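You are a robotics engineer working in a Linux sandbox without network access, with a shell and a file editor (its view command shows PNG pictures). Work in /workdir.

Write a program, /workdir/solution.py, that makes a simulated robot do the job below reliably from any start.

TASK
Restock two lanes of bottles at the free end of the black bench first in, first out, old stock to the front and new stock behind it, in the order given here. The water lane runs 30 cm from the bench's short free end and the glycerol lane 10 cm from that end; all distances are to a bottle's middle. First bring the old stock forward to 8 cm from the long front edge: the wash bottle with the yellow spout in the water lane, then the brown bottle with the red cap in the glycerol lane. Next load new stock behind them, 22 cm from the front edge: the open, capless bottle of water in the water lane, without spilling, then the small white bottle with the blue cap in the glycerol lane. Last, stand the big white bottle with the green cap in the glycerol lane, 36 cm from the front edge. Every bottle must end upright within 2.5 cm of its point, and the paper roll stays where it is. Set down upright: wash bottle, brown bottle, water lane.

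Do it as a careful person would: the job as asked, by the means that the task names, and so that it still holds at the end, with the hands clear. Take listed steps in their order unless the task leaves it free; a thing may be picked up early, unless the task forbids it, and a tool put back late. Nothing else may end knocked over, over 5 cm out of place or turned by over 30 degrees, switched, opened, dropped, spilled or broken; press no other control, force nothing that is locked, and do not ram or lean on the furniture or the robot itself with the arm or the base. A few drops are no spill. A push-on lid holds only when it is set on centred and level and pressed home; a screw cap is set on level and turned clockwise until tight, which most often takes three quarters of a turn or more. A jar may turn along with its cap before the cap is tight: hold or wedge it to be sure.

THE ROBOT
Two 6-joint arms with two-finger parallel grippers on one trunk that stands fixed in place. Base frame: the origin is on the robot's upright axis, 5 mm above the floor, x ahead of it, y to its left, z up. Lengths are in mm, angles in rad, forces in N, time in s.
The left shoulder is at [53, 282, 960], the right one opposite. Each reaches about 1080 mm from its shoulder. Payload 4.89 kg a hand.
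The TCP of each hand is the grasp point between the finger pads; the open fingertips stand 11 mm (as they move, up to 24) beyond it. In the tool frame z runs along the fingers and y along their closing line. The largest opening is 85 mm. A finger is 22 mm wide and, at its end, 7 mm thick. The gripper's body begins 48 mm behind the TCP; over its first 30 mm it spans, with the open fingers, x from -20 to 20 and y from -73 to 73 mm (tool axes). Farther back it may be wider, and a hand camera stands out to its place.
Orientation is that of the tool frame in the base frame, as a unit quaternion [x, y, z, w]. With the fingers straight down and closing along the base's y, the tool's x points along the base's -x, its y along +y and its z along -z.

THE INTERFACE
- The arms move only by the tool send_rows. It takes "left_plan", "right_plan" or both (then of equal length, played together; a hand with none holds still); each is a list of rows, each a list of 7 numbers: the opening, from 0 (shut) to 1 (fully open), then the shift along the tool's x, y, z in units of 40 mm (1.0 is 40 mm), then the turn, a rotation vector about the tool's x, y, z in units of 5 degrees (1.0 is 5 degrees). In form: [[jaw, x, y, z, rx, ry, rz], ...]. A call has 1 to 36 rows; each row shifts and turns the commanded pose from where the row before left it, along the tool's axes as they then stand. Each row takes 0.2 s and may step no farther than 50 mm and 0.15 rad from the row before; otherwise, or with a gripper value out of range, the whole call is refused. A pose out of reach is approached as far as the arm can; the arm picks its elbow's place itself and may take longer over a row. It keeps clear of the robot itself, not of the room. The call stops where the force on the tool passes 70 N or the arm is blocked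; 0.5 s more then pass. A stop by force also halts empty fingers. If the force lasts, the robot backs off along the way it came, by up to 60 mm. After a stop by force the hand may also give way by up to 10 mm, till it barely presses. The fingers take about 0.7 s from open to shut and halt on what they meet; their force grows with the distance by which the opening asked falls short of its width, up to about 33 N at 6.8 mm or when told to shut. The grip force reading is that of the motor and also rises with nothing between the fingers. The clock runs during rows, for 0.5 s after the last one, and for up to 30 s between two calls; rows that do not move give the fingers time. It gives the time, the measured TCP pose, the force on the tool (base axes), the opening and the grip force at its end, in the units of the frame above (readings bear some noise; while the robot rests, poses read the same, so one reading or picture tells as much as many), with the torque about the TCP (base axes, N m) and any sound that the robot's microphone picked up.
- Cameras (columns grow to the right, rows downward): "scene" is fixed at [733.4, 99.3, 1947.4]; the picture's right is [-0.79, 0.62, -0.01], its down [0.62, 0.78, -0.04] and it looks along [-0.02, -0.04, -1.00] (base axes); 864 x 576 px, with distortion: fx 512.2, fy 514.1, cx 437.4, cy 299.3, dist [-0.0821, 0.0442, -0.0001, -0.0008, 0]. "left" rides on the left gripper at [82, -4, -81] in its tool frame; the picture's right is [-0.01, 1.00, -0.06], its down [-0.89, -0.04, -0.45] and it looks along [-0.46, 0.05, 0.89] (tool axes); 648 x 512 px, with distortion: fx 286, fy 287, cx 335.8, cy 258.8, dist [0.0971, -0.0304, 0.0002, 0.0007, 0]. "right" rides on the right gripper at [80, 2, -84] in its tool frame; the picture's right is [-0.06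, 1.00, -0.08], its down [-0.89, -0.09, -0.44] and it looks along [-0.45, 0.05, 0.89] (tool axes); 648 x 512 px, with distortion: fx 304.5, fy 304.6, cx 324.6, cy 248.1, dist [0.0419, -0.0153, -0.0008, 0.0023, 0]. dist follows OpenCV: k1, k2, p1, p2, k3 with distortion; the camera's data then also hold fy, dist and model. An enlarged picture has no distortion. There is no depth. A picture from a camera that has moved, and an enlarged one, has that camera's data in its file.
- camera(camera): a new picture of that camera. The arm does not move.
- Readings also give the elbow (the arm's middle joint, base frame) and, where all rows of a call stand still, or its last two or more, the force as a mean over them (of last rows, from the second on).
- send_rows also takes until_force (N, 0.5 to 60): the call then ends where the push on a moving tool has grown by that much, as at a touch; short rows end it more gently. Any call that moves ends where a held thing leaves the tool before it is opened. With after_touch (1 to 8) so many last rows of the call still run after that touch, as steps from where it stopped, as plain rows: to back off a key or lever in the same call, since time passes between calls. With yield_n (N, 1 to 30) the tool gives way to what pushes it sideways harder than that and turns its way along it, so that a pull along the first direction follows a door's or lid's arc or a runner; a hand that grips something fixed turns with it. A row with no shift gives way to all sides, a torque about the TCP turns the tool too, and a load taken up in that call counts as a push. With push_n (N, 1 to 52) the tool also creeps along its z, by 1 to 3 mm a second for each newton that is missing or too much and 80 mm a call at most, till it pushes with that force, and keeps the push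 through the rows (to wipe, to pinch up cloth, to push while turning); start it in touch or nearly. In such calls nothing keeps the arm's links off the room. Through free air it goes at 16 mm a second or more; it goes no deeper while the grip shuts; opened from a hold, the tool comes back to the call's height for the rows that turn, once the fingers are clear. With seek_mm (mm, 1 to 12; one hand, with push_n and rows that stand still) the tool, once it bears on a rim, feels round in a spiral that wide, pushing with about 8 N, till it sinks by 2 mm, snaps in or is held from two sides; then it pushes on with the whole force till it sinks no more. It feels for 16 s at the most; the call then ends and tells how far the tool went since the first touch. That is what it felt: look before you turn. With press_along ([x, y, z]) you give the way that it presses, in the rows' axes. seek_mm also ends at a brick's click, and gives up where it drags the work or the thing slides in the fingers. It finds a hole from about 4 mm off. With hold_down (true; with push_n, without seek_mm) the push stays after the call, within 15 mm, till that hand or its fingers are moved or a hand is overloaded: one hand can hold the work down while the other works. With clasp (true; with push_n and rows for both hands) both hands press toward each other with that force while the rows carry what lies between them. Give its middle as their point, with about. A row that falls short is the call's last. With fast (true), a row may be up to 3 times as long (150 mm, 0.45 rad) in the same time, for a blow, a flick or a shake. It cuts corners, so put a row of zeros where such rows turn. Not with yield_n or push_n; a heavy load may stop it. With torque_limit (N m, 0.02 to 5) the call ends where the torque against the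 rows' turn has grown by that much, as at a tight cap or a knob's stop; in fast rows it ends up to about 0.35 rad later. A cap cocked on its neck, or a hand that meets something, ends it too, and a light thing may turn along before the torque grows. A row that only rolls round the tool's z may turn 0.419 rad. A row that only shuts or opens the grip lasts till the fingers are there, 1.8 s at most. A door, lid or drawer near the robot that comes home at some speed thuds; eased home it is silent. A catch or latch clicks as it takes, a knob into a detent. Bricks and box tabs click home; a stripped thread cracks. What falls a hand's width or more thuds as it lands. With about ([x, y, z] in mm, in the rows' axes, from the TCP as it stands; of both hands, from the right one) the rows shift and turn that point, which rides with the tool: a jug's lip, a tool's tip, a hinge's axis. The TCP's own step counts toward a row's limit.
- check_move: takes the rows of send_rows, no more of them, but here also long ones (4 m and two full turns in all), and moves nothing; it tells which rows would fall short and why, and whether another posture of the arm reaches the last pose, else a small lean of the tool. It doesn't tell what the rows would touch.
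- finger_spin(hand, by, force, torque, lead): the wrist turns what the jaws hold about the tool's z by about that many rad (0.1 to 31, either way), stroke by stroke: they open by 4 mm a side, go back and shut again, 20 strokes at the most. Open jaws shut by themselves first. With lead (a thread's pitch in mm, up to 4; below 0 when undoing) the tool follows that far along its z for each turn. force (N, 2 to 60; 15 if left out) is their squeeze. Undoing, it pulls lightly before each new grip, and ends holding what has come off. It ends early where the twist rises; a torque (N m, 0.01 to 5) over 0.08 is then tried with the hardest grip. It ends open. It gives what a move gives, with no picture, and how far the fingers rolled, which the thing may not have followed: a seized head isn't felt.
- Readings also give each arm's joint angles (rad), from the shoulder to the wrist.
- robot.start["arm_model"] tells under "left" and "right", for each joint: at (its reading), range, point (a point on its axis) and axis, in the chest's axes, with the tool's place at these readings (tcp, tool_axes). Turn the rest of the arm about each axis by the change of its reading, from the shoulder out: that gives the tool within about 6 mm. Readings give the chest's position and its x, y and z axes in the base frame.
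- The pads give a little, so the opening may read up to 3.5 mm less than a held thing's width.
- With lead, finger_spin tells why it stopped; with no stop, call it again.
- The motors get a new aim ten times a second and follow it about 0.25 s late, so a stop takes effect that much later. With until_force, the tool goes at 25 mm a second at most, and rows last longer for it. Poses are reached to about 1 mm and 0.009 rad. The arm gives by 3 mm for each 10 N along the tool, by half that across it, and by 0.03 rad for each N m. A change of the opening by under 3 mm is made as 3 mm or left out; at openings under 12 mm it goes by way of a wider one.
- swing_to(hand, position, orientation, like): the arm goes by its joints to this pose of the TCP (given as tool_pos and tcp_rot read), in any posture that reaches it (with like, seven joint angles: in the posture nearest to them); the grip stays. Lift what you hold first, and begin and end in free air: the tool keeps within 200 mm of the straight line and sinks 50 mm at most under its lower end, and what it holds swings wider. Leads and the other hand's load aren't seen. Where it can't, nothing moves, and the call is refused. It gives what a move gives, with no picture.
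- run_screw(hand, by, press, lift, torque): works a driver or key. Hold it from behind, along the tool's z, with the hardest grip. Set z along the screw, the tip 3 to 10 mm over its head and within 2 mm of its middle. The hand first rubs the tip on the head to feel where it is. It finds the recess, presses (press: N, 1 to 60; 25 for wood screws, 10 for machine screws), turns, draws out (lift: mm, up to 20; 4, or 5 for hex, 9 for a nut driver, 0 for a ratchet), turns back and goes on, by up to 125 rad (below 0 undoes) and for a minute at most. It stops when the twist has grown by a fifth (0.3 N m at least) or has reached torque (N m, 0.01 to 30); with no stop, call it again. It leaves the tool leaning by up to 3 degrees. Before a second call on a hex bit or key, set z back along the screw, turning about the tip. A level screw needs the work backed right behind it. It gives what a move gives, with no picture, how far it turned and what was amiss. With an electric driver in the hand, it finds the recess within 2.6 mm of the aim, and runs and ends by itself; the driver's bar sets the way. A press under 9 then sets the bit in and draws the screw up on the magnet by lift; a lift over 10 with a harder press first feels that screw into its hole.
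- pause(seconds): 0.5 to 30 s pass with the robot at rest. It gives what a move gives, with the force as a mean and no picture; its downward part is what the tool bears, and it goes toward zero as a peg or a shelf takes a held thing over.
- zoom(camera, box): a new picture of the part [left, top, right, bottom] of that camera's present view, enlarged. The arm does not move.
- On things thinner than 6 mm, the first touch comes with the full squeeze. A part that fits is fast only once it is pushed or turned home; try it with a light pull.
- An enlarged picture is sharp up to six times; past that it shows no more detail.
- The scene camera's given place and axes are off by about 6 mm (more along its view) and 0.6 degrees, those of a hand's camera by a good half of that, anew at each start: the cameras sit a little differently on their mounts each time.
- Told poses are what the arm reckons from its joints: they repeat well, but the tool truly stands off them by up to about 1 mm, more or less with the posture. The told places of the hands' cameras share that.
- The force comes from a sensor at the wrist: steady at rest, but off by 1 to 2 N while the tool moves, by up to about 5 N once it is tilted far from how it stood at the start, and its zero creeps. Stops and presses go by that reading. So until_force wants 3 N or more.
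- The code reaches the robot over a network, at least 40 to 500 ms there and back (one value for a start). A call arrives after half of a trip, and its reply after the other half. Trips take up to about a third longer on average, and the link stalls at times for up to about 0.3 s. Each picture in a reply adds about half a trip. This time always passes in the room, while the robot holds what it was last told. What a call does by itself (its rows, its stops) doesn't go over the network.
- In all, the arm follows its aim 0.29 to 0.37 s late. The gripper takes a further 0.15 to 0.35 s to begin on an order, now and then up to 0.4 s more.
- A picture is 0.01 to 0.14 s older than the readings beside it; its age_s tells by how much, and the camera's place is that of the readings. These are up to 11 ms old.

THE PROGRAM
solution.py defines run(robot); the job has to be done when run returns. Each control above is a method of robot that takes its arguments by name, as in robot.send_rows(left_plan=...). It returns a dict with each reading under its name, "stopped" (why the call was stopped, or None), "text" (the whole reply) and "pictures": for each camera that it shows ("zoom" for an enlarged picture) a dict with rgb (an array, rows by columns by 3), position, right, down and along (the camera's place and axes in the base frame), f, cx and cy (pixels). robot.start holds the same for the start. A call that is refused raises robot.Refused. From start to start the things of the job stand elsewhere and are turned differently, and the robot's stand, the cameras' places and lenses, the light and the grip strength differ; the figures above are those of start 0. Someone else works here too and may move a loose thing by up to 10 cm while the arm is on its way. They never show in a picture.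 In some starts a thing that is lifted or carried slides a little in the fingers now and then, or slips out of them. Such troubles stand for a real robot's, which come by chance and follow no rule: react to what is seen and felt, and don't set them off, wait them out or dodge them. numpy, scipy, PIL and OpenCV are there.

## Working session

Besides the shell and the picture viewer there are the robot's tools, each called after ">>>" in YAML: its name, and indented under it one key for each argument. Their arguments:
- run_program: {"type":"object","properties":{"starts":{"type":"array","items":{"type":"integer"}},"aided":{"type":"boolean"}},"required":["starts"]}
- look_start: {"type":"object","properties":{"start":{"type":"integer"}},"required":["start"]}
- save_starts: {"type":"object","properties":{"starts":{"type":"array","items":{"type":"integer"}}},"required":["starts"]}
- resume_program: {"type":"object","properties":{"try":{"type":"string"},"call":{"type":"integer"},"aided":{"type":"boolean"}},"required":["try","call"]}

Start 0 reads:
clock: 0.0
left_tool_pos: [494.1, 264.7, 1187.1]
left_tcp_rot: [0.001, 1.0, 0.0, 0.0]
left_wrist_force: [0.0, 0.0, 0.0]
left_torque: [0.0, 0.0, 0.0]
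left_finger_gap: 85.1
left_grasp_force: 0.0
left_joint angles: [0.049, -0.113, 0.0, 1.566, 1.45, 1.571, 0.047]
left_elbow: [11.9, 415.0, 1382.0]
right_tool_pos: [462.6, -104.4, 1199.5]
right_tcp_rot: [0.0, 1.0, 0.0, 0.0]
right_wrist_force: [0.0, 0.0, 0.0]
right_torque: [0.0, 0.0, 0.0]
right_finger_gap: 85.1
right_grasp_force: 0.0
right_joint angles: [0.4, 0.014, 0.0, 1.414, 1.428, 1.571, 0.4]
right_elbow: [61.9, -411.1, 1385.2]
chest position: [-0.0, 0.2, 960.0]
chest axes: [[1.0, -0.0004, 0.0], [0.0004, 1.0, 0.0], [0.0, 0.0, 1.0]]
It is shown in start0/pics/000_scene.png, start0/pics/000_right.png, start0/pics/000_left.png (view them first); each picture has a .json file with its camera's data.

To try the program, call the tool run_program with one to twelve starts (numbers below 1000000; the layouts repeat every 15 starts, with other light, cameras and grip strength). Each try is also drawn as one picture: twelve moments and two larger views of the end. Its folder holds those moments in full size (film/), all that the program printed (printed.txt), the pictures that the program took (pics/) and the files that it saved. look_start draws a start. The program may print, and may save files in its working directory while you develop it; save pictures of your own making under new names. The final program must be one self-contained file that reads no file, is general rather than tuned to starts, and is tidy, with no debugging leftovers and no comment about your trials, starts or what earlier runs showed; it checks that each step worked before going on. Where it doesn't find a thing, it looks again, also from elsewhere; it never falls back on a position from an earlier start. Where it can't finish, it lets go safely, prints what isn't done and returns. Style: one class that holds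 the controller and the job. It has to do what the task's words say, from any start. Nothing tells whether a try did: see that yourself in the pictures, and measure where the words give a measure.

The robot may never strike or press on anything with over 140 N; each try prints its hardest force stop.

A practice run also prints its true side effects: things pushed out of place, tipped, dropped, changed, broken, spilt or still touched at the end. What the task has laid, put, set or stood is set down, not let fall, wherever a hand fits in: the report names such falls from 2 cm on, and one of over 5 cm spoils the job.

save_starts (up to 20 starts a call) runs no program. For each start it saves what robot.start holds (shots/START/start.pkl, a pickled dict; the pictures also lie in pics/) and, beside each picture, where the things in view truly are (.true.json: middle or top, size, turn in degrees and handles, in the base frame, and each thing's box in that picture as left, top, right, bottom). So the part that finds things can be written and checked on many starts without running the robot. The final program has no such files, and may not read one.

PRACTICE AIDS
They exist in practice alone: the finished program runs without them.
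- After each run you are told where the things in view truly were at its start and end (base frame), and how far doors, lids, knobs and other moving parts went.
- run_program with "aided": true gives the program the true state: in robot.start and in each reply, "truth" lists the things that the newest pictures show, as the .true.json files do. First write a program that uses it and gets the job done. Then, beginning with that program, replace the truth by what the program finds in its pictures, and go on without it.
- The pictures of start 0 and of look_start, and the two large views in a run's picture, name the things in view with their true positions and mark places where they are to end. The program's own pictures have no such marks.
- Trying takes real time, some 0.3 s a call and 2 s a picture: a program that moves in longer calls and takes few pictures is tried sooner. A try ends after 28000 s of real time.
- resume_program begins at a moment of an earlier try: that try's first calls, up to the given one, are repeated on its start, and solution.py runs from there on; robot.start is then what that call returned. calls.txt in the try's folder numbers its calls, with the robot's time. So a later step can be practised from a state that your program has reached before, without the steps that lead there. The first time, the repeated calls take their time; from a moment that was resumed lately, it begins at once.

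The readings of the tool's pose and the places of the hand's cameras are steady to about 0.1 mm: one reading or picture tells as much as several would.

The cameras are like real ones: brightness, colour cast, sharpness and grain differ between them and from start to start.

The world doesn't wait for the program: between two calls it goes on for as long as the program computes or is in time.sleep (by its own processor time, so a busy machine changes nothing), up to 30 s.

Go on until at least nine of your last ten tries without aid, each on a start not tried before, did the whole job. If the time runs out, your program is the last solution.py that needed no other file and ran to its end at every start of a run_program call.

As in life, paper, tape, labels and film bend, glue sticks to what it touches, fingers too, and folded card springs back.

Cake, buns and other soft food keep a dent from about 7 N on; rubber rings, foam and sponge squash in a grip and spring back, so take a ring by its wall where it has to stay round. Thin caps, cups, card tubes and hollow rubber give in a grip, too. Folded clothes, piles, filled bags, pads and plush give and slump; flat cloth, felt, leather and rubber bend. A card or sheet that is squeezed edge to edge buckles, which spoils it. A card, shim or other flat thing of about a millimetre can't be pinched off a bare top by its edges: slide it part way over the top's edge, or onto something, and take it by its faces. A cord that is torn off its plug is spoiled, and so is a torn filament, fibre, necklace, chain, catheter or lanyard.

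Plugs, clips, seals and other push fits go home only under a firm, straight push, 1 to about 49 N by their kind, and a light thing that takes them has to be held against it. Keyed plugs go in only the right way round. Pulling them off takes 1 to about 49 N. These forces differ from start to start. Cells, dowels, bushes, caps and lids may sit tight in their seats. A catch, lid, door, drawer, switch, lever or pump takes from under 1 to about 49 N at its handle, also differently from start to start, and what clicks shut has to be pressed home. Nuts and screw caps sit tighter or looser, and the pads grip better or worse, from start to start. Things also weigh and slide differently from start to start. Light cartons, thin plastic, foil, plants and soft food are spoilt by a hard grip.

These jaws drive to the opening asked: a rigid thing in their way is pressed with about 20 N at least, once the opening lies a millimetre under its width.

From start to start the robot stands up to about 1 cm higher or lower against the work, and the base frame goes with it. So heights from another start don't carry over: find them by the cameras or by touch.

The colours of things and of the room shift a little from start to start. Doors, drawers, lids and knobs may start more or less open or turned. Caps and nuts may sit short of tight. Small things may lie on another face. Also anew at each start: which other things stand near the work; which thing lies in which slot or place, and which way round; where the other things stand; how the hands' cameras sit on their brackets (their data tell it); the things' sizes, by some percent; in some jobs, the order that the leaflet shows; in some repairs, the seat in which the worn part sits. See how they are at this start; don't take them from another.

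```bash
cd /workdir && ls -laR . | head -50 && cat start0/pics/*.json && nproc && python3 -c "import cv2,scipy,numpy;print(cv2.__version__,scipy.__version__,numpy.__version__)"
```

```text
.:
total 16
drwxr-xr-x  4 agent agent 4096 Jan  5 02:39 .
drwxr-xr-x 22 root  root  4096 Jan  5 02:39 ..
drwxr-xr-x  2 agent agent 4096 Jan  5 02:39 pics
drwxr-xr-x  3 agent agent 4096 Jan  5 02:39 start0

./pics:
total 8
drwxr-xr-x 2 agent agent 4096 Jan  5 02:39 .
drwxr-xr-x 4 agent agent 4096 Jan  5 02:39 ..

./start0:
total 12
drwxr-xr-x 3 agent agent 4096 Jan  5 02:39 .
drwxr-xr-x 4 agent agent 4096 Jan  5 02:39 ..
drwxr-xr-x 2 agent agent 4096 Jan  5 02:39 pics

./start0/pics:
total 1500
drwxr-xr-x 2 agent agent   4096 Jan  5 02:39 .
drwxr-xr-x 3 agent agent   4096 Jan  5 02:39 ..
-rw-r--r-- 1 agent agent    272 Jan  1  1970 000_left.json
-rw-r--r-- 1 agent agent 490954 Jan  1  1970 000_left.png
-rw-r--r-- 1 agent agent    275 Jan  1  1970 000_right.json
-rw-r--r-- 1 agent agent 371601 Jan  1  1970 000_right.png
-rw-r--r-- 1 agent agent    278 Jan  1  1970 000_scene.json
-rw-r--r-- 1 agent agent 649255 Jan  1  1970 000_scene.png
{"position": [412.6, 260.4, 1267.3], "right": [0.014, 0.998, 0.0612], "down": [0.8905, -0.0403, 0.4532], "along": [0.4549, 0.0481, -0.8893], "f": 286.0, "cx": 335.8, "cy": 258.8, "fy": 287.0, "dist": [0.0971, -0.0304, 0.0002, 0.0007, 0], "model": "radial", "age_s": 0.038}{"position": [381.9, -102.9, 1283.5], "right": [0.055, 0.9953, 0.0795], "down": [0.8941, -0.0846, 0.4399], "along": [0.4446, 0.0469, -0.8945], "f": 304.5, "cx": 324.6, "cy": 248.1, "fy": 304.6, "dist": [0.0419, -0.0153, -0.0008, 0.0023, 0], "model": "radial", "age_s": 0.019}{"position": [733.4, 99.3, 1947.4], "right": [-0.7854, 0.6189, -0.0133], "down": [0.6188, 0.7844, -0.0419], "along":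 [-0.0155, -0.0411, -0.999], "f": 512.2, "cx": 437.4, "cy": 299.3, "fy": 514.1, "dist": [-0.0821, 0.0442, -0.0001, -0.0008, 0], "model": "radial", "age_s": 0.087}2
4.12.0 1.16.1 2.3.5
```

View /workdir/start0/pics/000_scene.png

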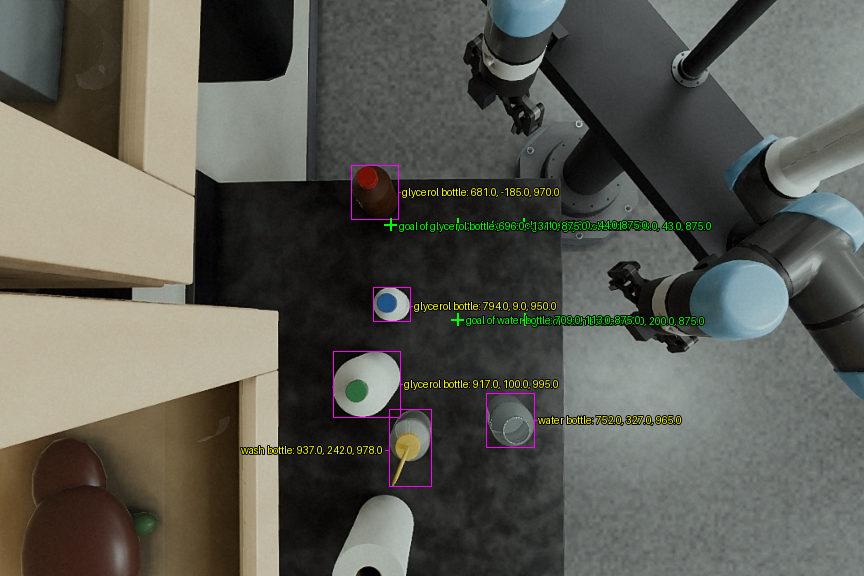

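View /workdir/start0/pics/000_right.png

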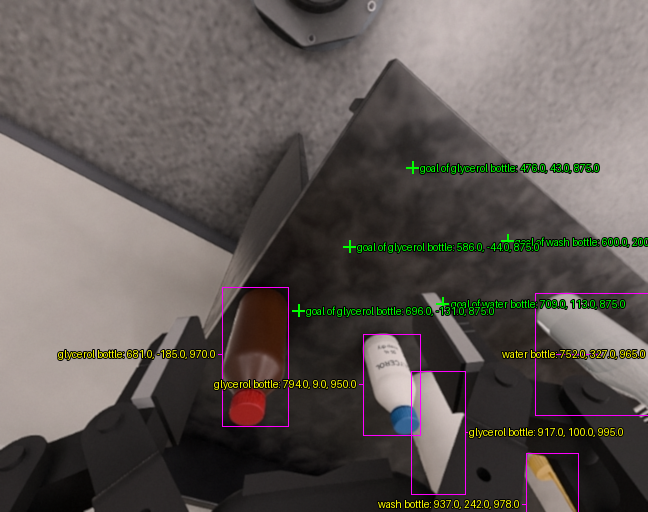

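View /workdir/start0/pics/000_left.png

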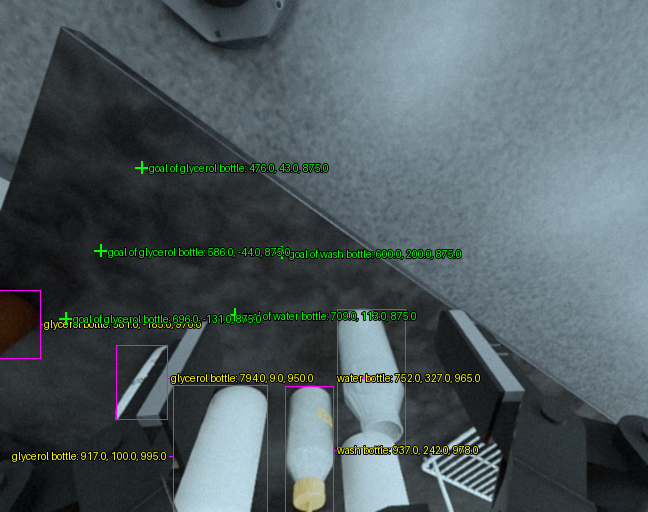

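>>> save_starts:
  starts: [0,1,2,3,4,5,6,7,8,9,10,11,12,13,14,15,16,17,18,19]

```text
shots/0: start.pkl, pics/000_scene.true.json, pics/000_right.true.json, pics/000_left.true.json
shots/1: start.pkl, pics/000_scene.true.json, pics/000_right.true.json, pics/000_left.true.json
shots/2: start.pkl, pics/000_scene.true.json, pics/000_right.true.json, pics/000_left.true.json
shots/3: start.pkl, pics/000_scene.true.json, pics/000_right.true.json, pics/000_left.true.json
shots/4: start.pkl, pics/000_scene.true.json, pics/000_right.true.json, pics/000_left.true.json
shots/5: start.pkl, pics/000_scene.true.json, pics/000_right.true.json, pics/000_left.true.json
shots/6: start.pkl, pics/000_scene.true.json, pics/000_right.true.json, pics/000_left.true.json
shots/7: start.pkl, pics/000_scene.true.json, pics/000_right.true.json, pics/000_left.true.json
shots/8: start.pkl, pics/000_scene.true.json, pics/000_right.true.json, pics/000_left.true.json
shots/9: start.pkl, pics/000_scene.true.json, pics/000_right.true.json, pics/000_left.true.json
shots/10: start.pkl, pics/000_scene.true.json, pics/000_right.true.json, pics/000_left.true.json
shots/11: start.pkl, pics/000_scene.true.json, pics/000_right.true.json, pics/000_left.true.json
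shots/12: start.pkl, pics/000_scene.true.json, pics/000_right.true.json, pics/000_left.true.json
shots/13: start.pkl, pics/000_scene.true.json, pics/000_right.true.json, pics/000_left.true.json
shots/14: start.pkl, pics/000_scene.true.json, pics/000_right.true.json, pics/000_left.true.json
shots/15: start.pkl, pics/000_scene.true.json, pics/000_right.true.json, pics/000_left.true.json
shots/16: start.pkl, pics/000_scene.true.json, pics/000_right.true.json, pics/000_left.true.json
shots/17: start.pkl, pics/000_scene.true.json, pics/000_right.true.json, pics/000_left.true.json
shots/18: start.pkl, pics/000_scene.true.json, pics/000_right.true.json, pics/000_left.true.json
shots/19: start.pkl, pics/000_scene.true.json, pics/000_right.true.json, pics/000_left.true.json
```

```bash
cd /workdir && ls shots/0 shots/0/pics && cat shots/0/pics/000_scene.true.json && python3 -c "
import pickle
s=pickle.load(open('shots/0/start.pkl','rb'))
for k,v in s.items():
    if k=='pictures':
        for c,p in v.items(): print(c,{a:(b if a!='rgb' else b.shape) for a,b in p.items()})
    else: print(k,v)
"
python3 -c "
from PIL import Image
for g in range(3):
    W=Image.new('RGB',(864*2,576*3))
    for i in range(6):
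        W.paste(Image.open(f'shots/{g*6+i}/pics/000_scene.png'),(864*(i%2),576*(i//2)))
    W.save(f'/tmp/m{g}.png')
"
```

```text
shots/0:
pics
start.pkl

shots/0/pics:
000_left.json
000_left.png
000_left.true.json
000_right.json
000_right.png
000_right.true.json
000_scene.json
000_scene.png
000_scene.true.json
{"time_s": 0.0, "things": [{"name": "wash bottle", "centre": [937.0, 242.0, 978.0], "size": [112.0, 77.0, 207.0], "yaw": -150.0, "tilt": 0, "foot_top_z": [875.0, 1082.0], "box": [389, 409, 431, 486]}, {"name": "glycerol bottle", "centre": [681.0, -185.0, 970.0], "size": [76.0, 76.0, 190.0], "yaw": 31.0, "tilt": 0, "foot_top_z": [875.0, 1065.0], "box": [351, 165, 398, 219]}, {"name": "water bottle", "centre": [752.0, 327.0, 965.0], "size": [80.0, 80.0, 180.0], "yaw": 99.0, "tilt": 0, "foot_top_z": [875.0, 1055.0], "box": [486, 393, 534, 447]}, {"name": "glycerol bottle", "centre": [794.0, 9.0, 950.0], "size": [64.0, 64.0, 150.0], "yaw": -99.0, "tilt": 0, "foot_top_z": [875.0, 1025.0], "box": [373, 287, 410, 321]}, {"name": "glycerol bottle", "centre": [917.0, 100.0, 995.0], "size": [104.0, 104.0, 240.0], "yaw": 57.0, "tilt": 0, "foot_top_z": [875.0, 1115.0], "box": [333, 351, 400, 417]}]}stopped None
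text clock: 0.0
left_tool_pos: [494.1, 264.7, 1187.1]
left_tcp_rot: [0.001, 1.0, 0.0, 0.0]
left_wrist_force: [0.0, 0.0, 0.0]
left_torque: [0.0, 0.0, 0.0]
left_finger_gap: 85.1
left_grasp_force: 0.0
left_joint angles: [0.049, -0.113, 0.0, 1.566, 1.45, 1.571, 0.047]
left_elbow: [11.9, 415.0, 1382.0]
right_tool_pos: [462.6, -104.4, 1199.5]
right_tcp_rot: [0.0, 1.0, 0.0, 0.0]
right_wrist_force: [0.0, 0.0, 0.0]
right_torque: [0.0, 0.0, 0.0]
right_finger_gap: 85.1
right_grasp_force: 0.0
right_joint angles: [0.4, 0.014, 0.0, 1.414, 1.428, 1.571, 0.4]
right_elbow: [61.9, -411.1, 1385.2]
chest position: [-0.0, 0.2, 960.0]
chest axes: [[1.0, -0.0004, 0.0], [0.0004, 1.0, 0.0], [0.0, 0.0, 1.0]]
clock 0.0
left_tool_pos [494.1, 264.7, 1187.1]
left_tcp_rot [0.001, 1.0, 0.0, 0.0]
left_wrist_force [0.0, 0.0, 0.0]
left_torque [0.0, 0.0, 0.0]
left_finger_gap 85.1
left_grasp_force 0.0
left_joint angles [0.049, -0.113, 0.0, 1.566, 1.45, 1.571, 0.047]
left_elbow [11.9, 415.0, 1382.0]
right_tool_pos [462.6, -104.4, 1199.5]
right_tcp_rot [0.0, 1.0, 0.0, 0.0]
right_wrist_force [0.0, 0.0, 0.0]
right_torque [0.0, 0.0, 0.0]
right_finger_gap 85.1
right_grasp_force 0.0
right_joint angles [0.4, 0.014, 0.0, 1.414, 1.428, 1.571, 0.4]
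right_elbow [61.9, -411.1, 1385.2]
chest position [-0.0, 0.2, 960.0]
chest axes [[1.0, -0.0004, 0.0], [0.0004, 1.0, 0.0], [0.0, 0.0, 1.0]]
scene {'position': array([ 733.4,   99.3, 1947.4]), 'right': array([-0.7854,  0.6189, -0.0133]), 'down': array([ 0.6188,  0.7844, -0.0419]), 'along': array([-0.0155, -0.0411, -0.999 ]), 'f': 512.2, 'cx': 437.4, 'cy': 299.3, 'fy': 514.1, 'dist': array([-0.0821,  0.0442, -0.0001, -0.0008,  0.    ]), 'model': 'radial', 'age_s': 0.087, 'rgb': (576, 864, 3)}
right {'position': array([ 381.9, -102.9, 1283.5]), 'right': array([0.055 , 0.9953, 0.0795]), 'down': array([ 0.8941, -0.0846,  0.4399]), 'along': array([ 0.4446,  0.0469, -0.8945]), 'f': 304.5, 'cx': 324.6, 'cy': 248.1, 'fy': 304.6, 'dist': array([ 0.0419, -0.0153, -0.0008,  0.0023,  0.    ]), 'model': 'radial', 'age_s': 0.019, 'rgb': (512, 648, 3)}
left {'position': array([ 412.6,  260.4, 1267.3]), 'right': array([0.014 , 0.998 , 0.0612]), 'down': array([ 0.8905, -0.0403,  0.4532]), 'along': array([ 0.4549,  0.0481, -0.8893]), 'f': 286.0, 'cx': 335.8, 'cy': 258.8, 'fy': 287.0, 'dist': array([ 0.0971, -0.0304,  0.0002,  0.0007,  0.    ]), 'model': 'radial', 'age_s': 0.038, 'rgb': (512, 648, 3)}
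arm_model {'left': {'at': [0.04817, -0.11397, 0.0, 1.56486, 1.45089, 1.57045, 0.04765], 'range': [[-2.96706, 2.96706], [-1.65806, 1.95477], [0.0, 0.0], [0.03491, 2.86234], [-1.15192, 4.76475], [-2.96706, 2.96706], [-3.05433, 3.05433]], 'point': [[60.0, 420.0, 0.0], [53.4, 282.2, 0.0], [53.4, 282.2, 0.0], [11.4, 415.3, 422.2], [400.1, 396.6, 469.1], [394.0, 269.7, 469.1], [493.9, 264.9, 369.1]], 'axis': [[0.0, 0.0, -1.0], [0.0481, 0.9988, 0.0], [0.0, 0.0, 0.0], [0.0481, 0.9988, 0.0], [-0.0481, -0.9988, 0.0], [0.9988, -0.0481, -0.0001], [0.0001, 0.0004, 1.0]], 'slides': [False, False, False, False, False, False, False], 'tcp': [493.9, 264.8, 227.1], 'tool_axes': [[-1.0, 0.0005, 0.0001], [0.0005, 1.0, -0.0004], [-0.0001, -0.0004, -1.0]]}, 'right': {'at': [0.39985, 0.01344, 0.0, 1.41302, 1.42698, 1.5708, 0.4002], 'range': [[-2.96706, 2.96706], [-1.65806, 1.95477], [0.0, 0.0], [0.03491, 2.86234], [-1.15192, 4.76475], [-2.96706, 2.96706], [-3.05433, 3.05433]], 'point': [[60.0, -420.0, 0.0], [6.3, -292.9, 0.0], [6.3, -292.9, 0.0], [62.6, -411.3, 425.0], [419.9, -260.3, 481.3], [370.5, -143.3, 481.3], [462.6, -104.4, 381.4]], 'axis': [[0.0, 0.0, 1.0], [-0.3893, 0.9211, 0.0], [0.0, 0.0, 0.0], [-0.3893, 0.9211, 0.0], [0.3893, -0.9211, 0.0], [-0.9211, -0.3893, -0.0006], [0.0005, 0.0003, -1.0]], 'slides': [False, False, False, False, False, False, False], 'tcp': [462.7, -104.3, 239.3], 'tool_axes': [[-1.0, 0.0004, -0.0005], [0.0004, 1.0, 0.0003], [0.0005, 0.0003, -1.0]]}}
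```

View /tmp/m0.png

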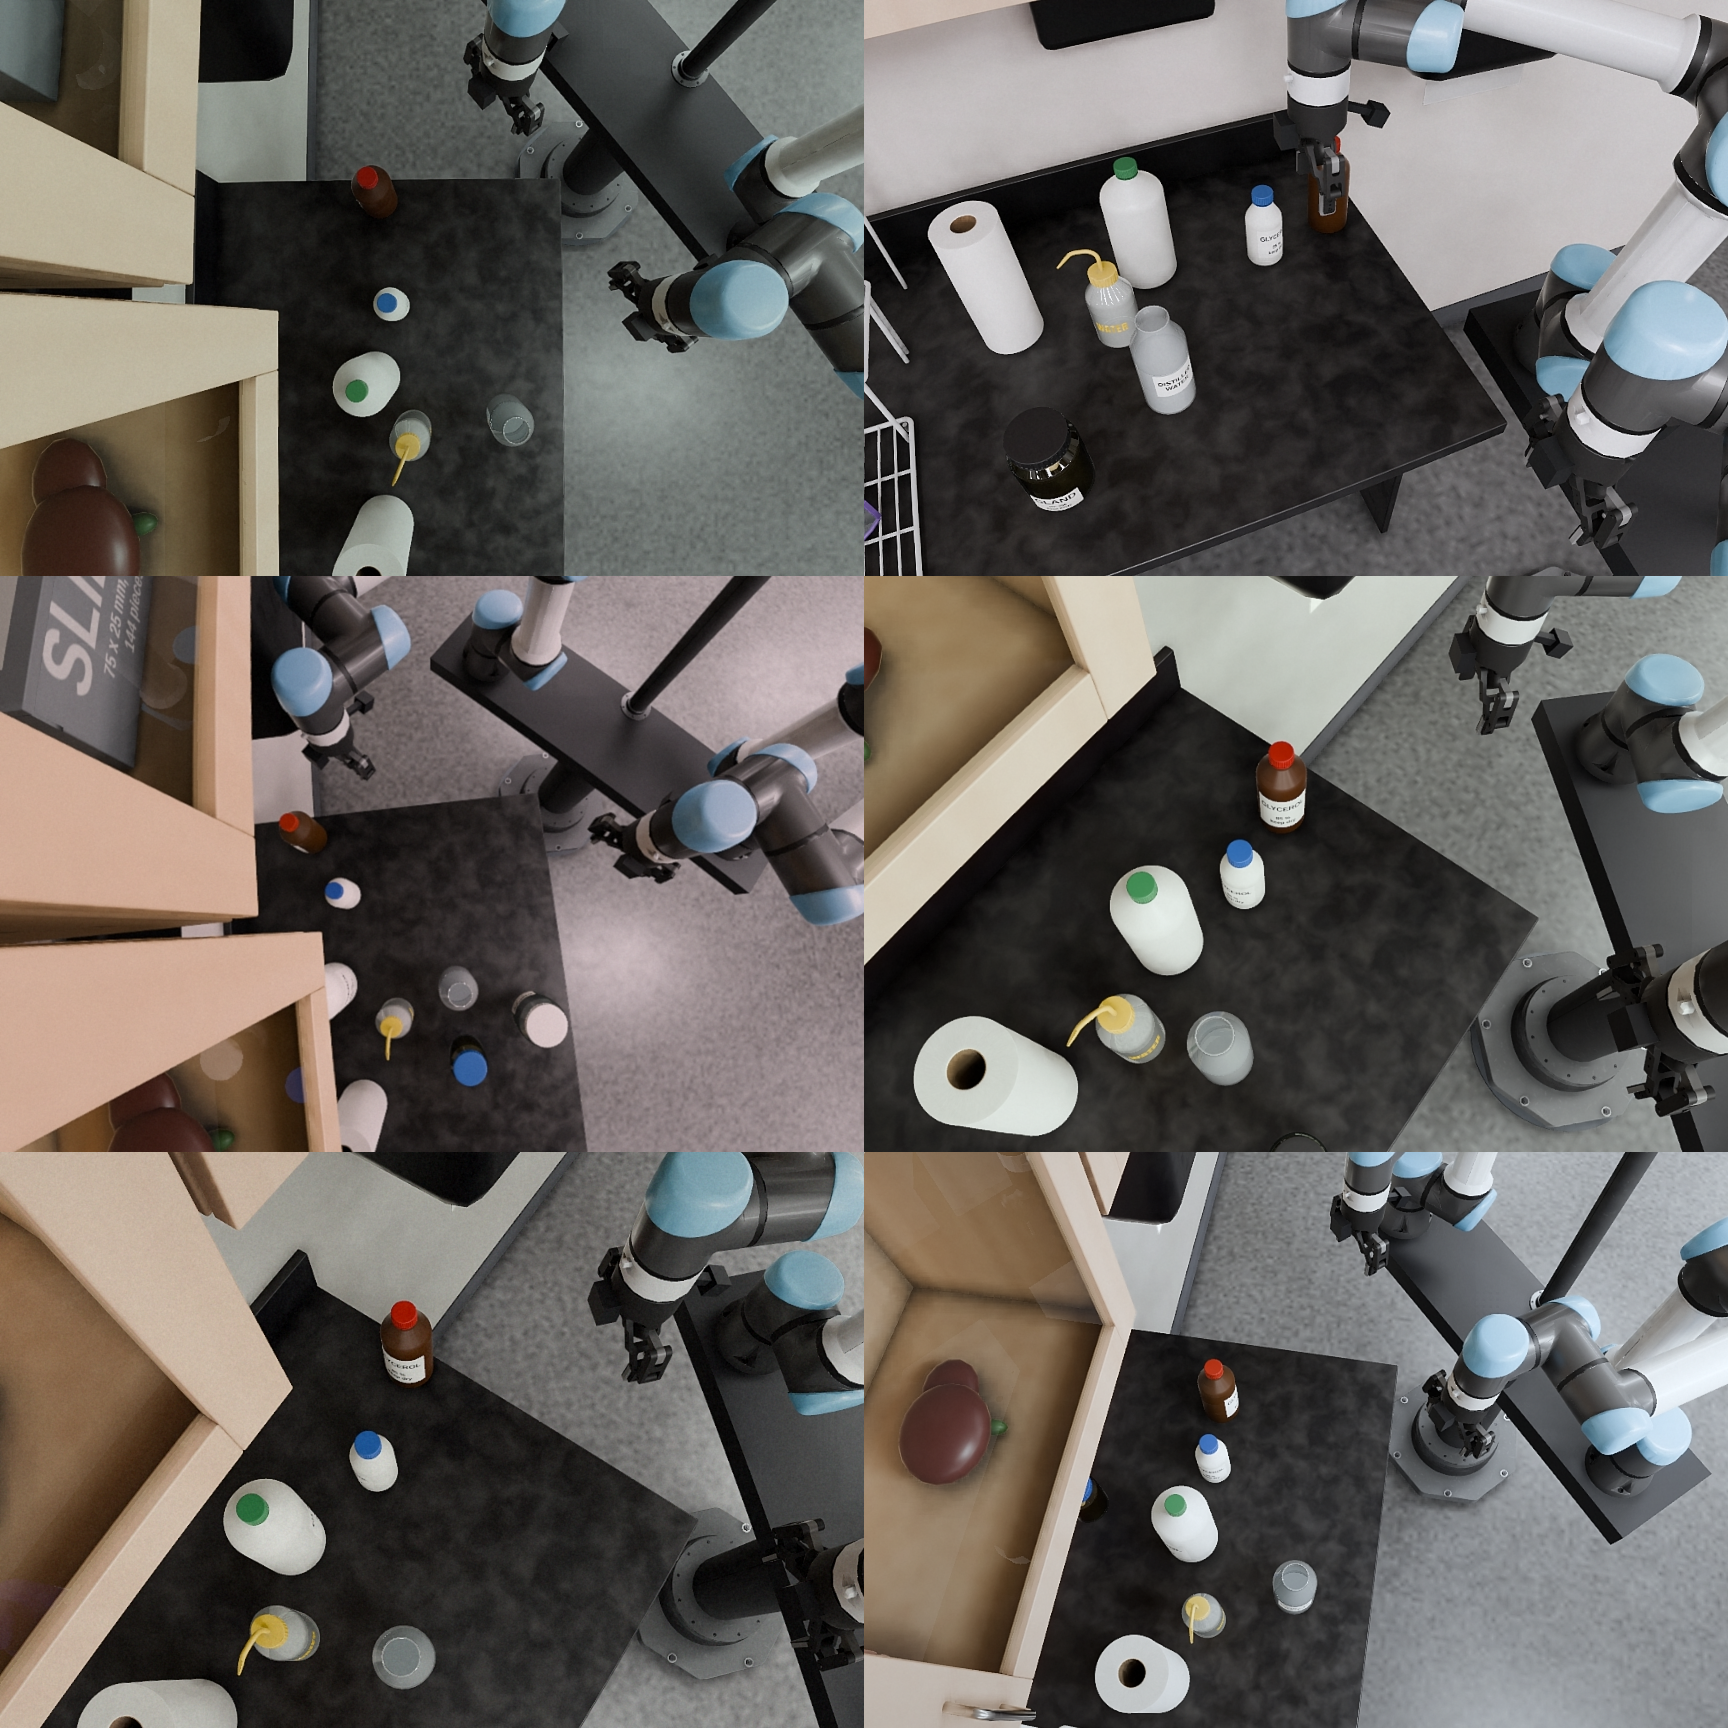

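View /tmp/m1.png

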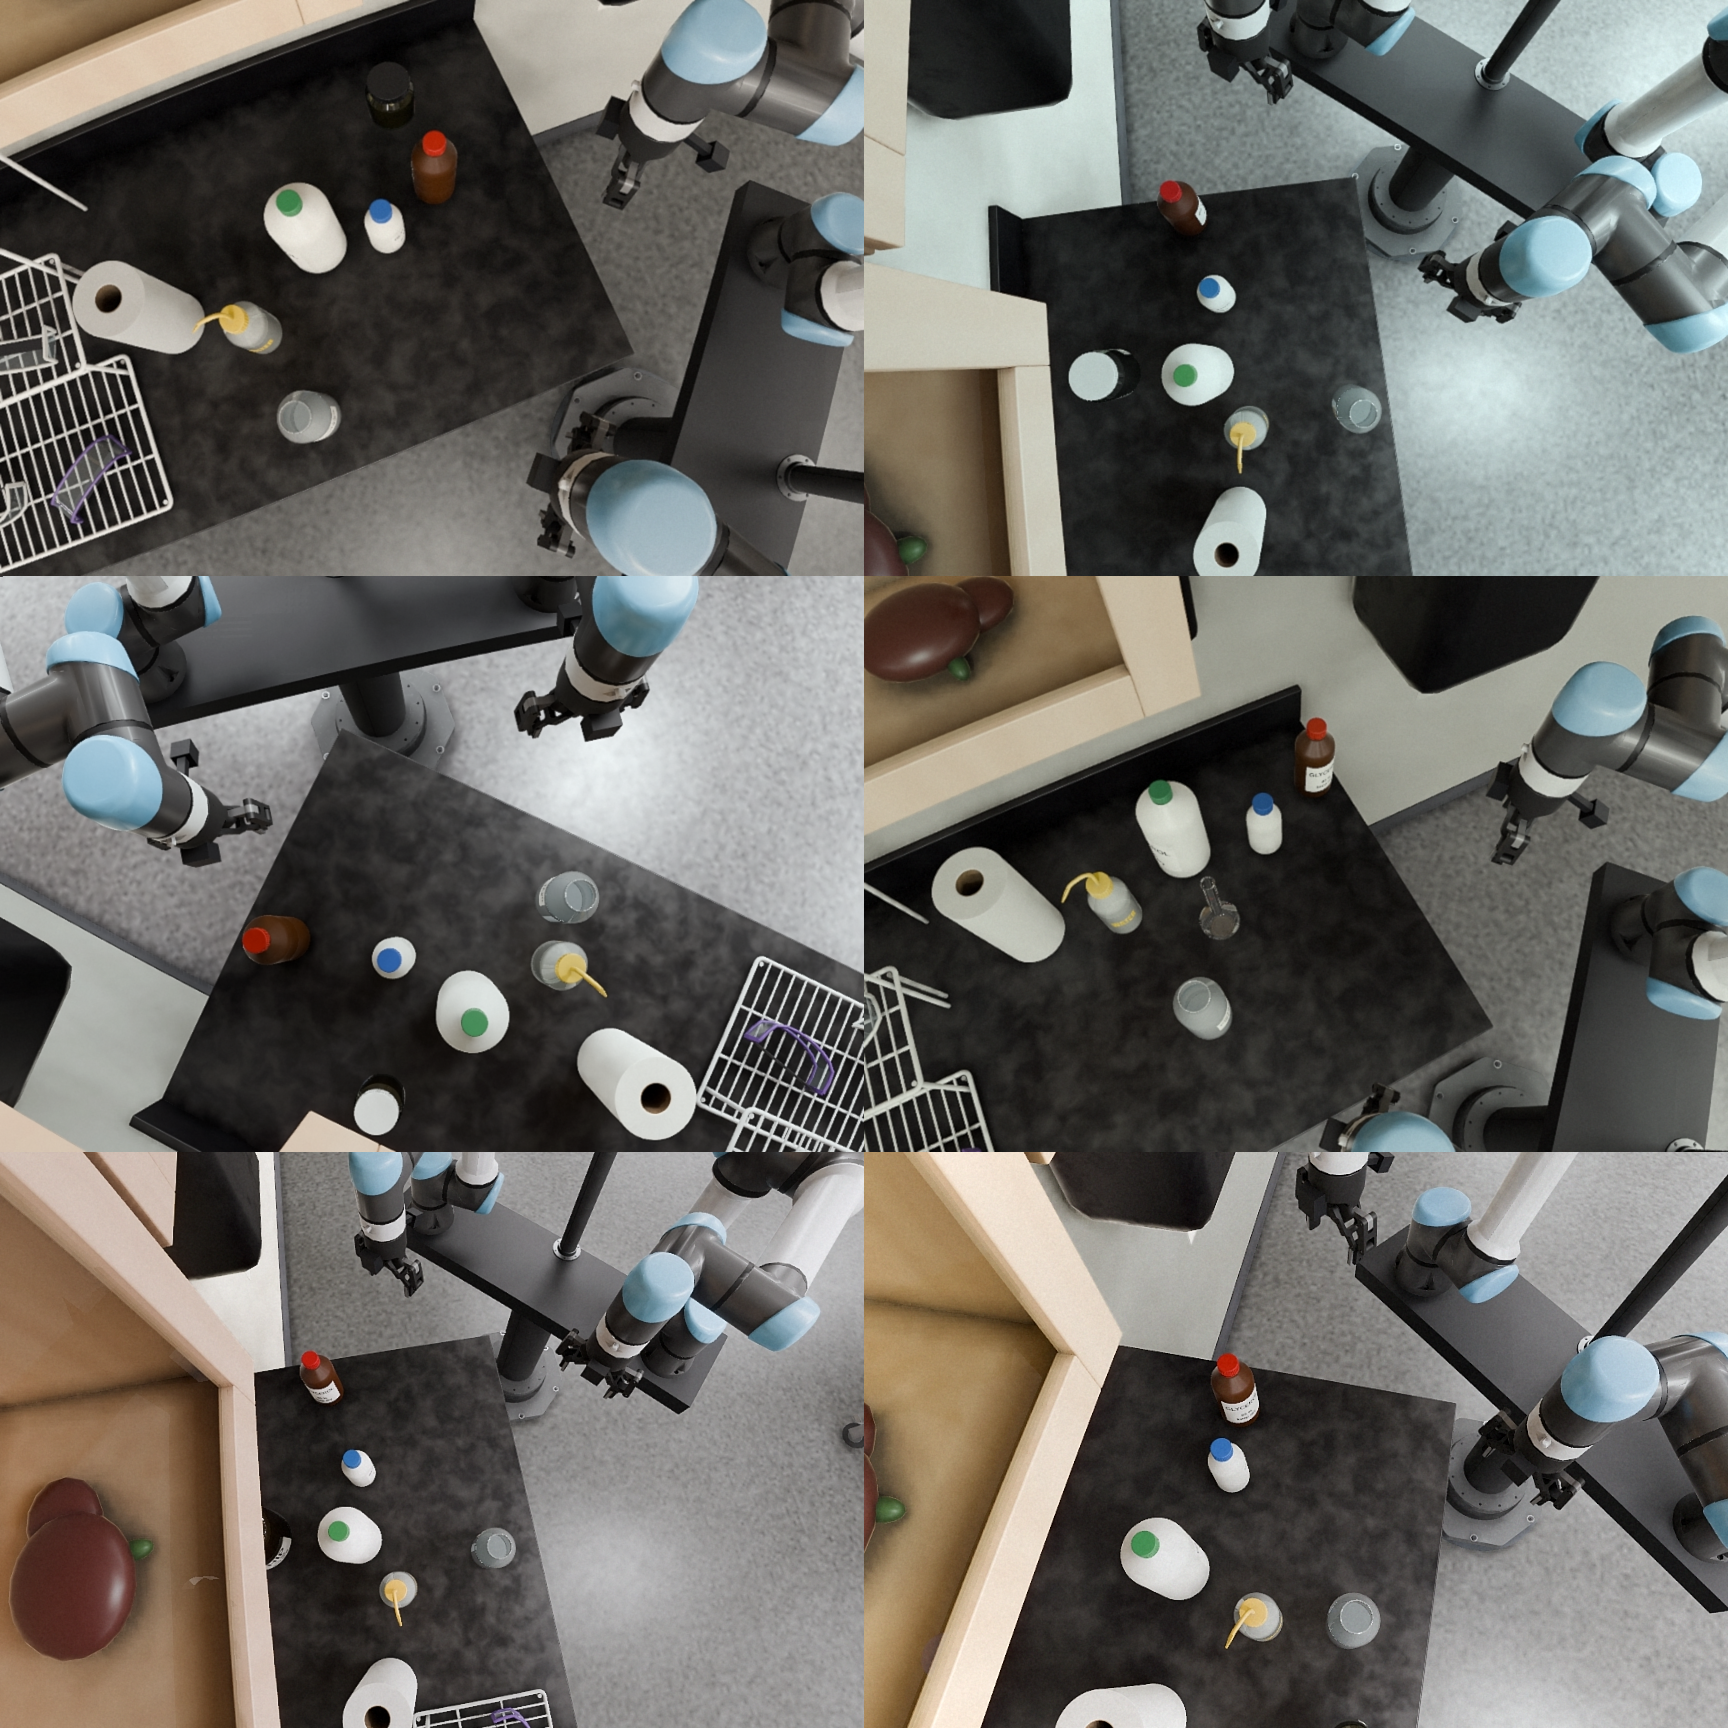

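View /tmp/m2.png

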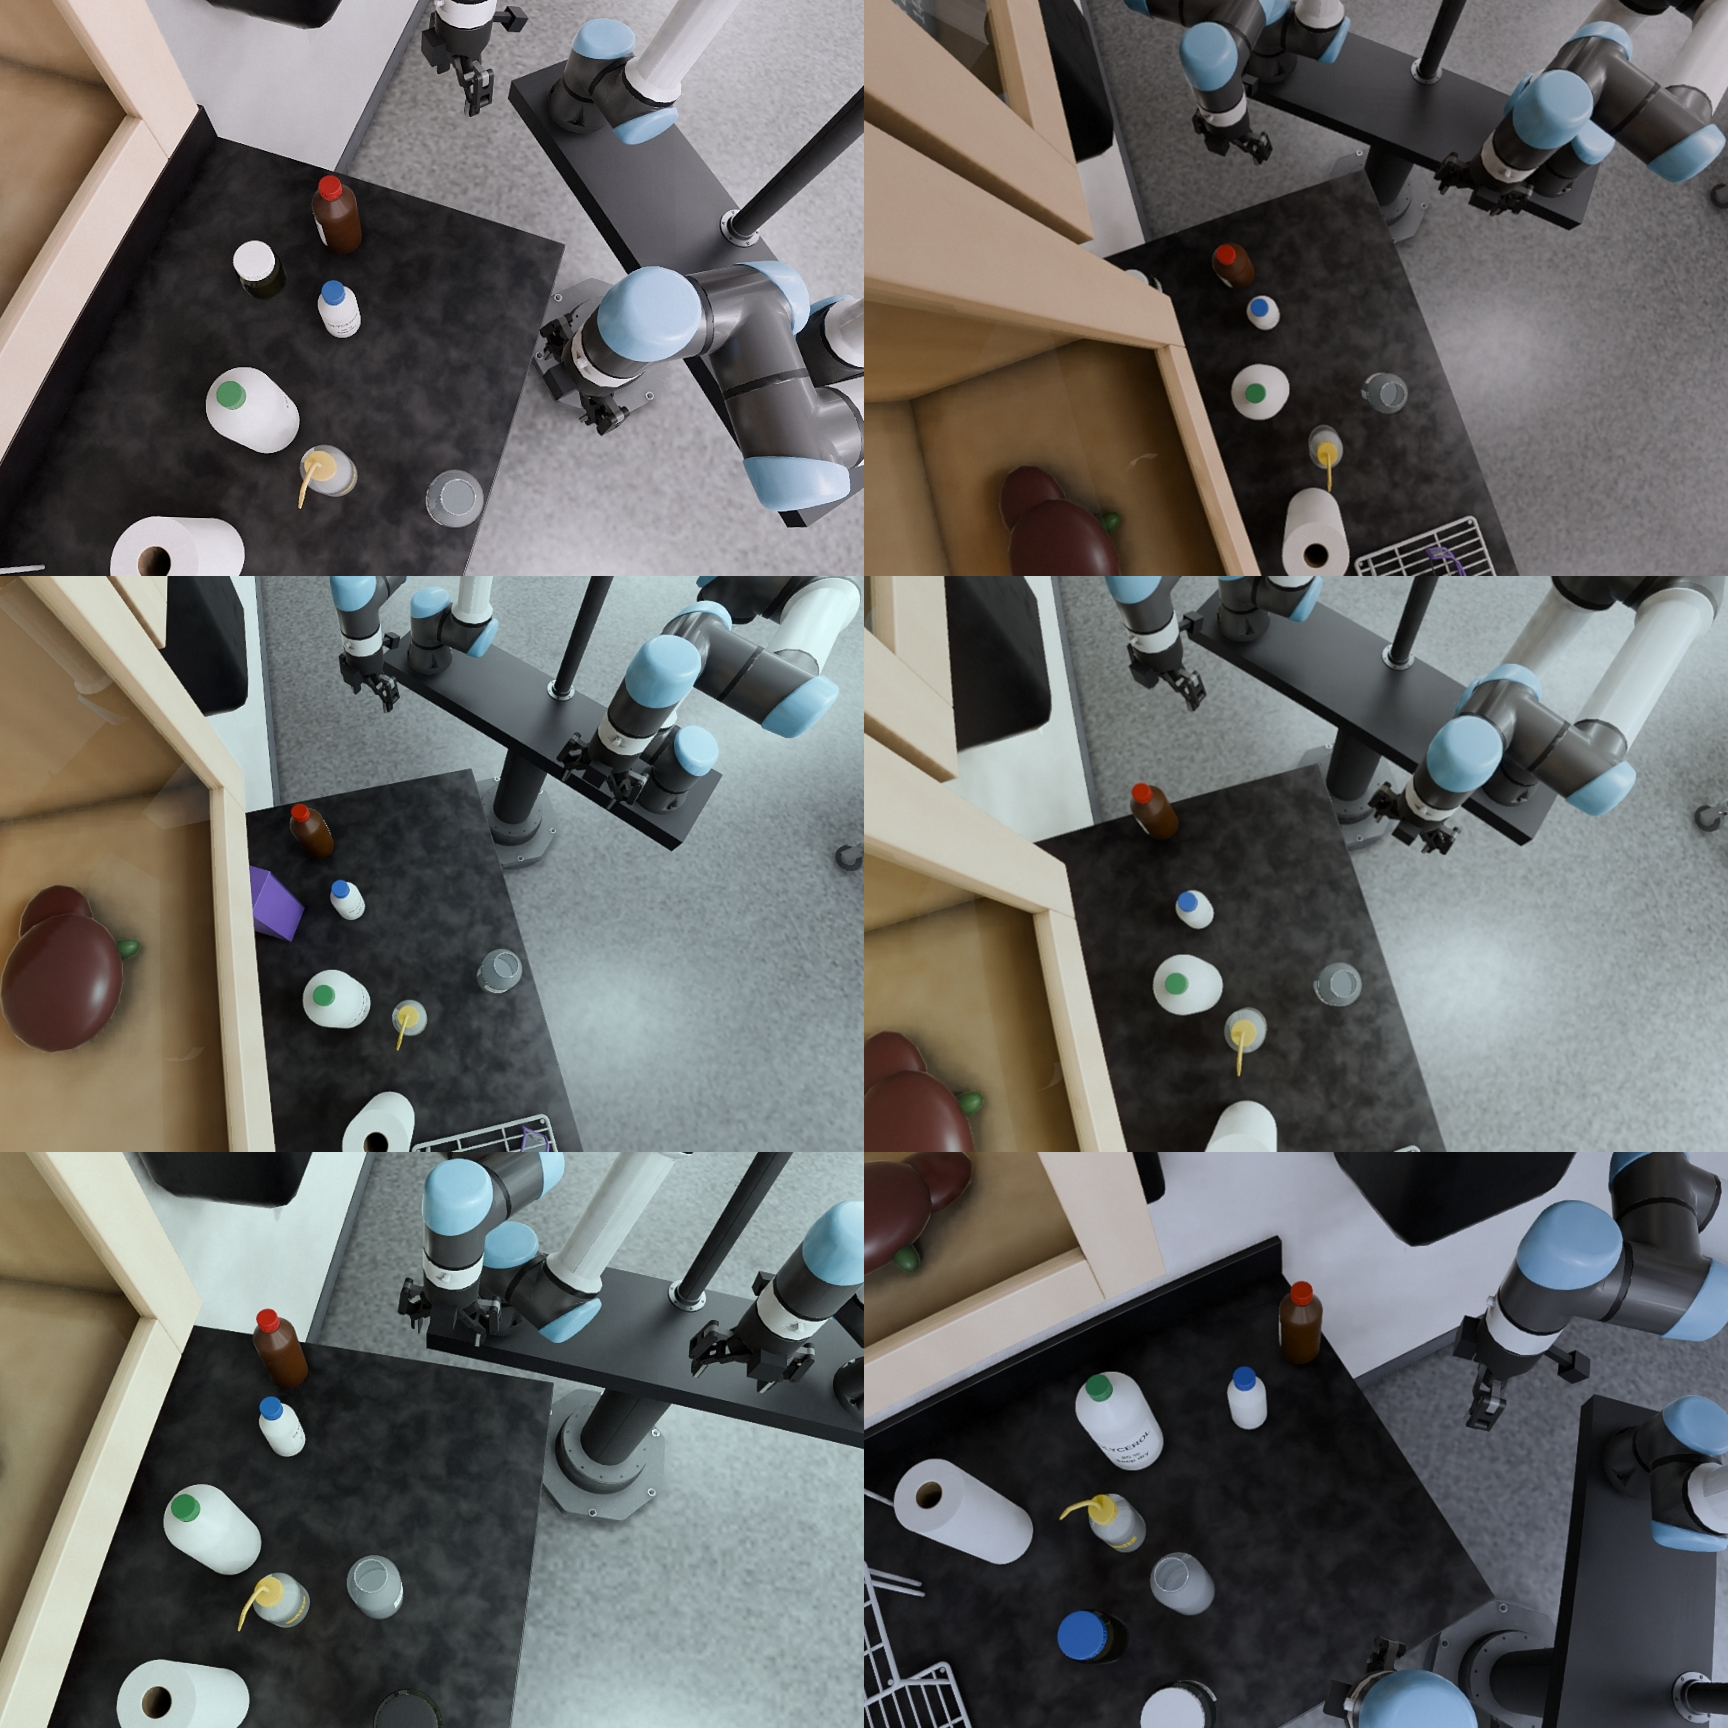

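```bash
cd /workdir && cat > tab.py <<'E'
import json,pickle,sys,numpy as np
for i in range(20):
    s=pickle.load(open(f'shots/{i}/start.pkl','rb'))
    th={}
    for c in ['scene','left','right']:
        for t in json.load(open(f'shots/{i}/pics/000_{c}.true.json'))['things']:
            th[tuple(t['centre'])]=t
    p=s['pictures']['scene']
    print(i,'cam',p['position'],p['f'],'L',s['left_tool_pos'],'R',s['right_tool_pos'],s['pictures']['left']['f'],s['pictures']['right']['f'])
    print('    ',' | '.join(f"{t['name'][:5]} {t['centre'][0]:.0f},{t['centre'][1]:.0f} {[int(x) for x in t['size']]} y{t['yaw']:.0f}" for t in sorted(th.values(),key=lambda t:(t['name'],t['size'][2]))), list(th.values())[0]['foot_top_z'][0])
E
python3 tab.py
python3 -c "
from PIL import Image
W=Image.new('RGB',(648*3,512*3))
for k,(i,c) in enumerate([(0,'left'),(0,'right'),(1,'left'),(1,'right'),(2,'left'),(2,'right'),(9,'left'),(9,'right'),(14,'left')]):
    W.paste(Image.open(f'shots/{i}/pics/000_{c}.png'),(648*(k%3),512*(k//3)))
W.save(f'/tmp/m0.png')
"
```

```text
0 cam [ 733.4   99.3 1947.4] 512.2 L [494.1, 264.7, 1187.1] R [462.6, -104.4, 1199.5] 286.0 304.5
     glyce 794,9 [64, 64, 150] y-99 | glyce 681,-185 [76, 76, 190] y31 | glyce 917,100 [104, 104, 240] y57 | wash  937,242 [112, 77, 207] y-150 | water 752,327 [80, 80, 180] y99 875.0Traceback (most recent call last):
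  File "/workdir/tab.py", line 7, in <module>
    th[tuple(t['centre'])]=t
             ~^^^^^^^^^^
KeyError: 'centre'
```

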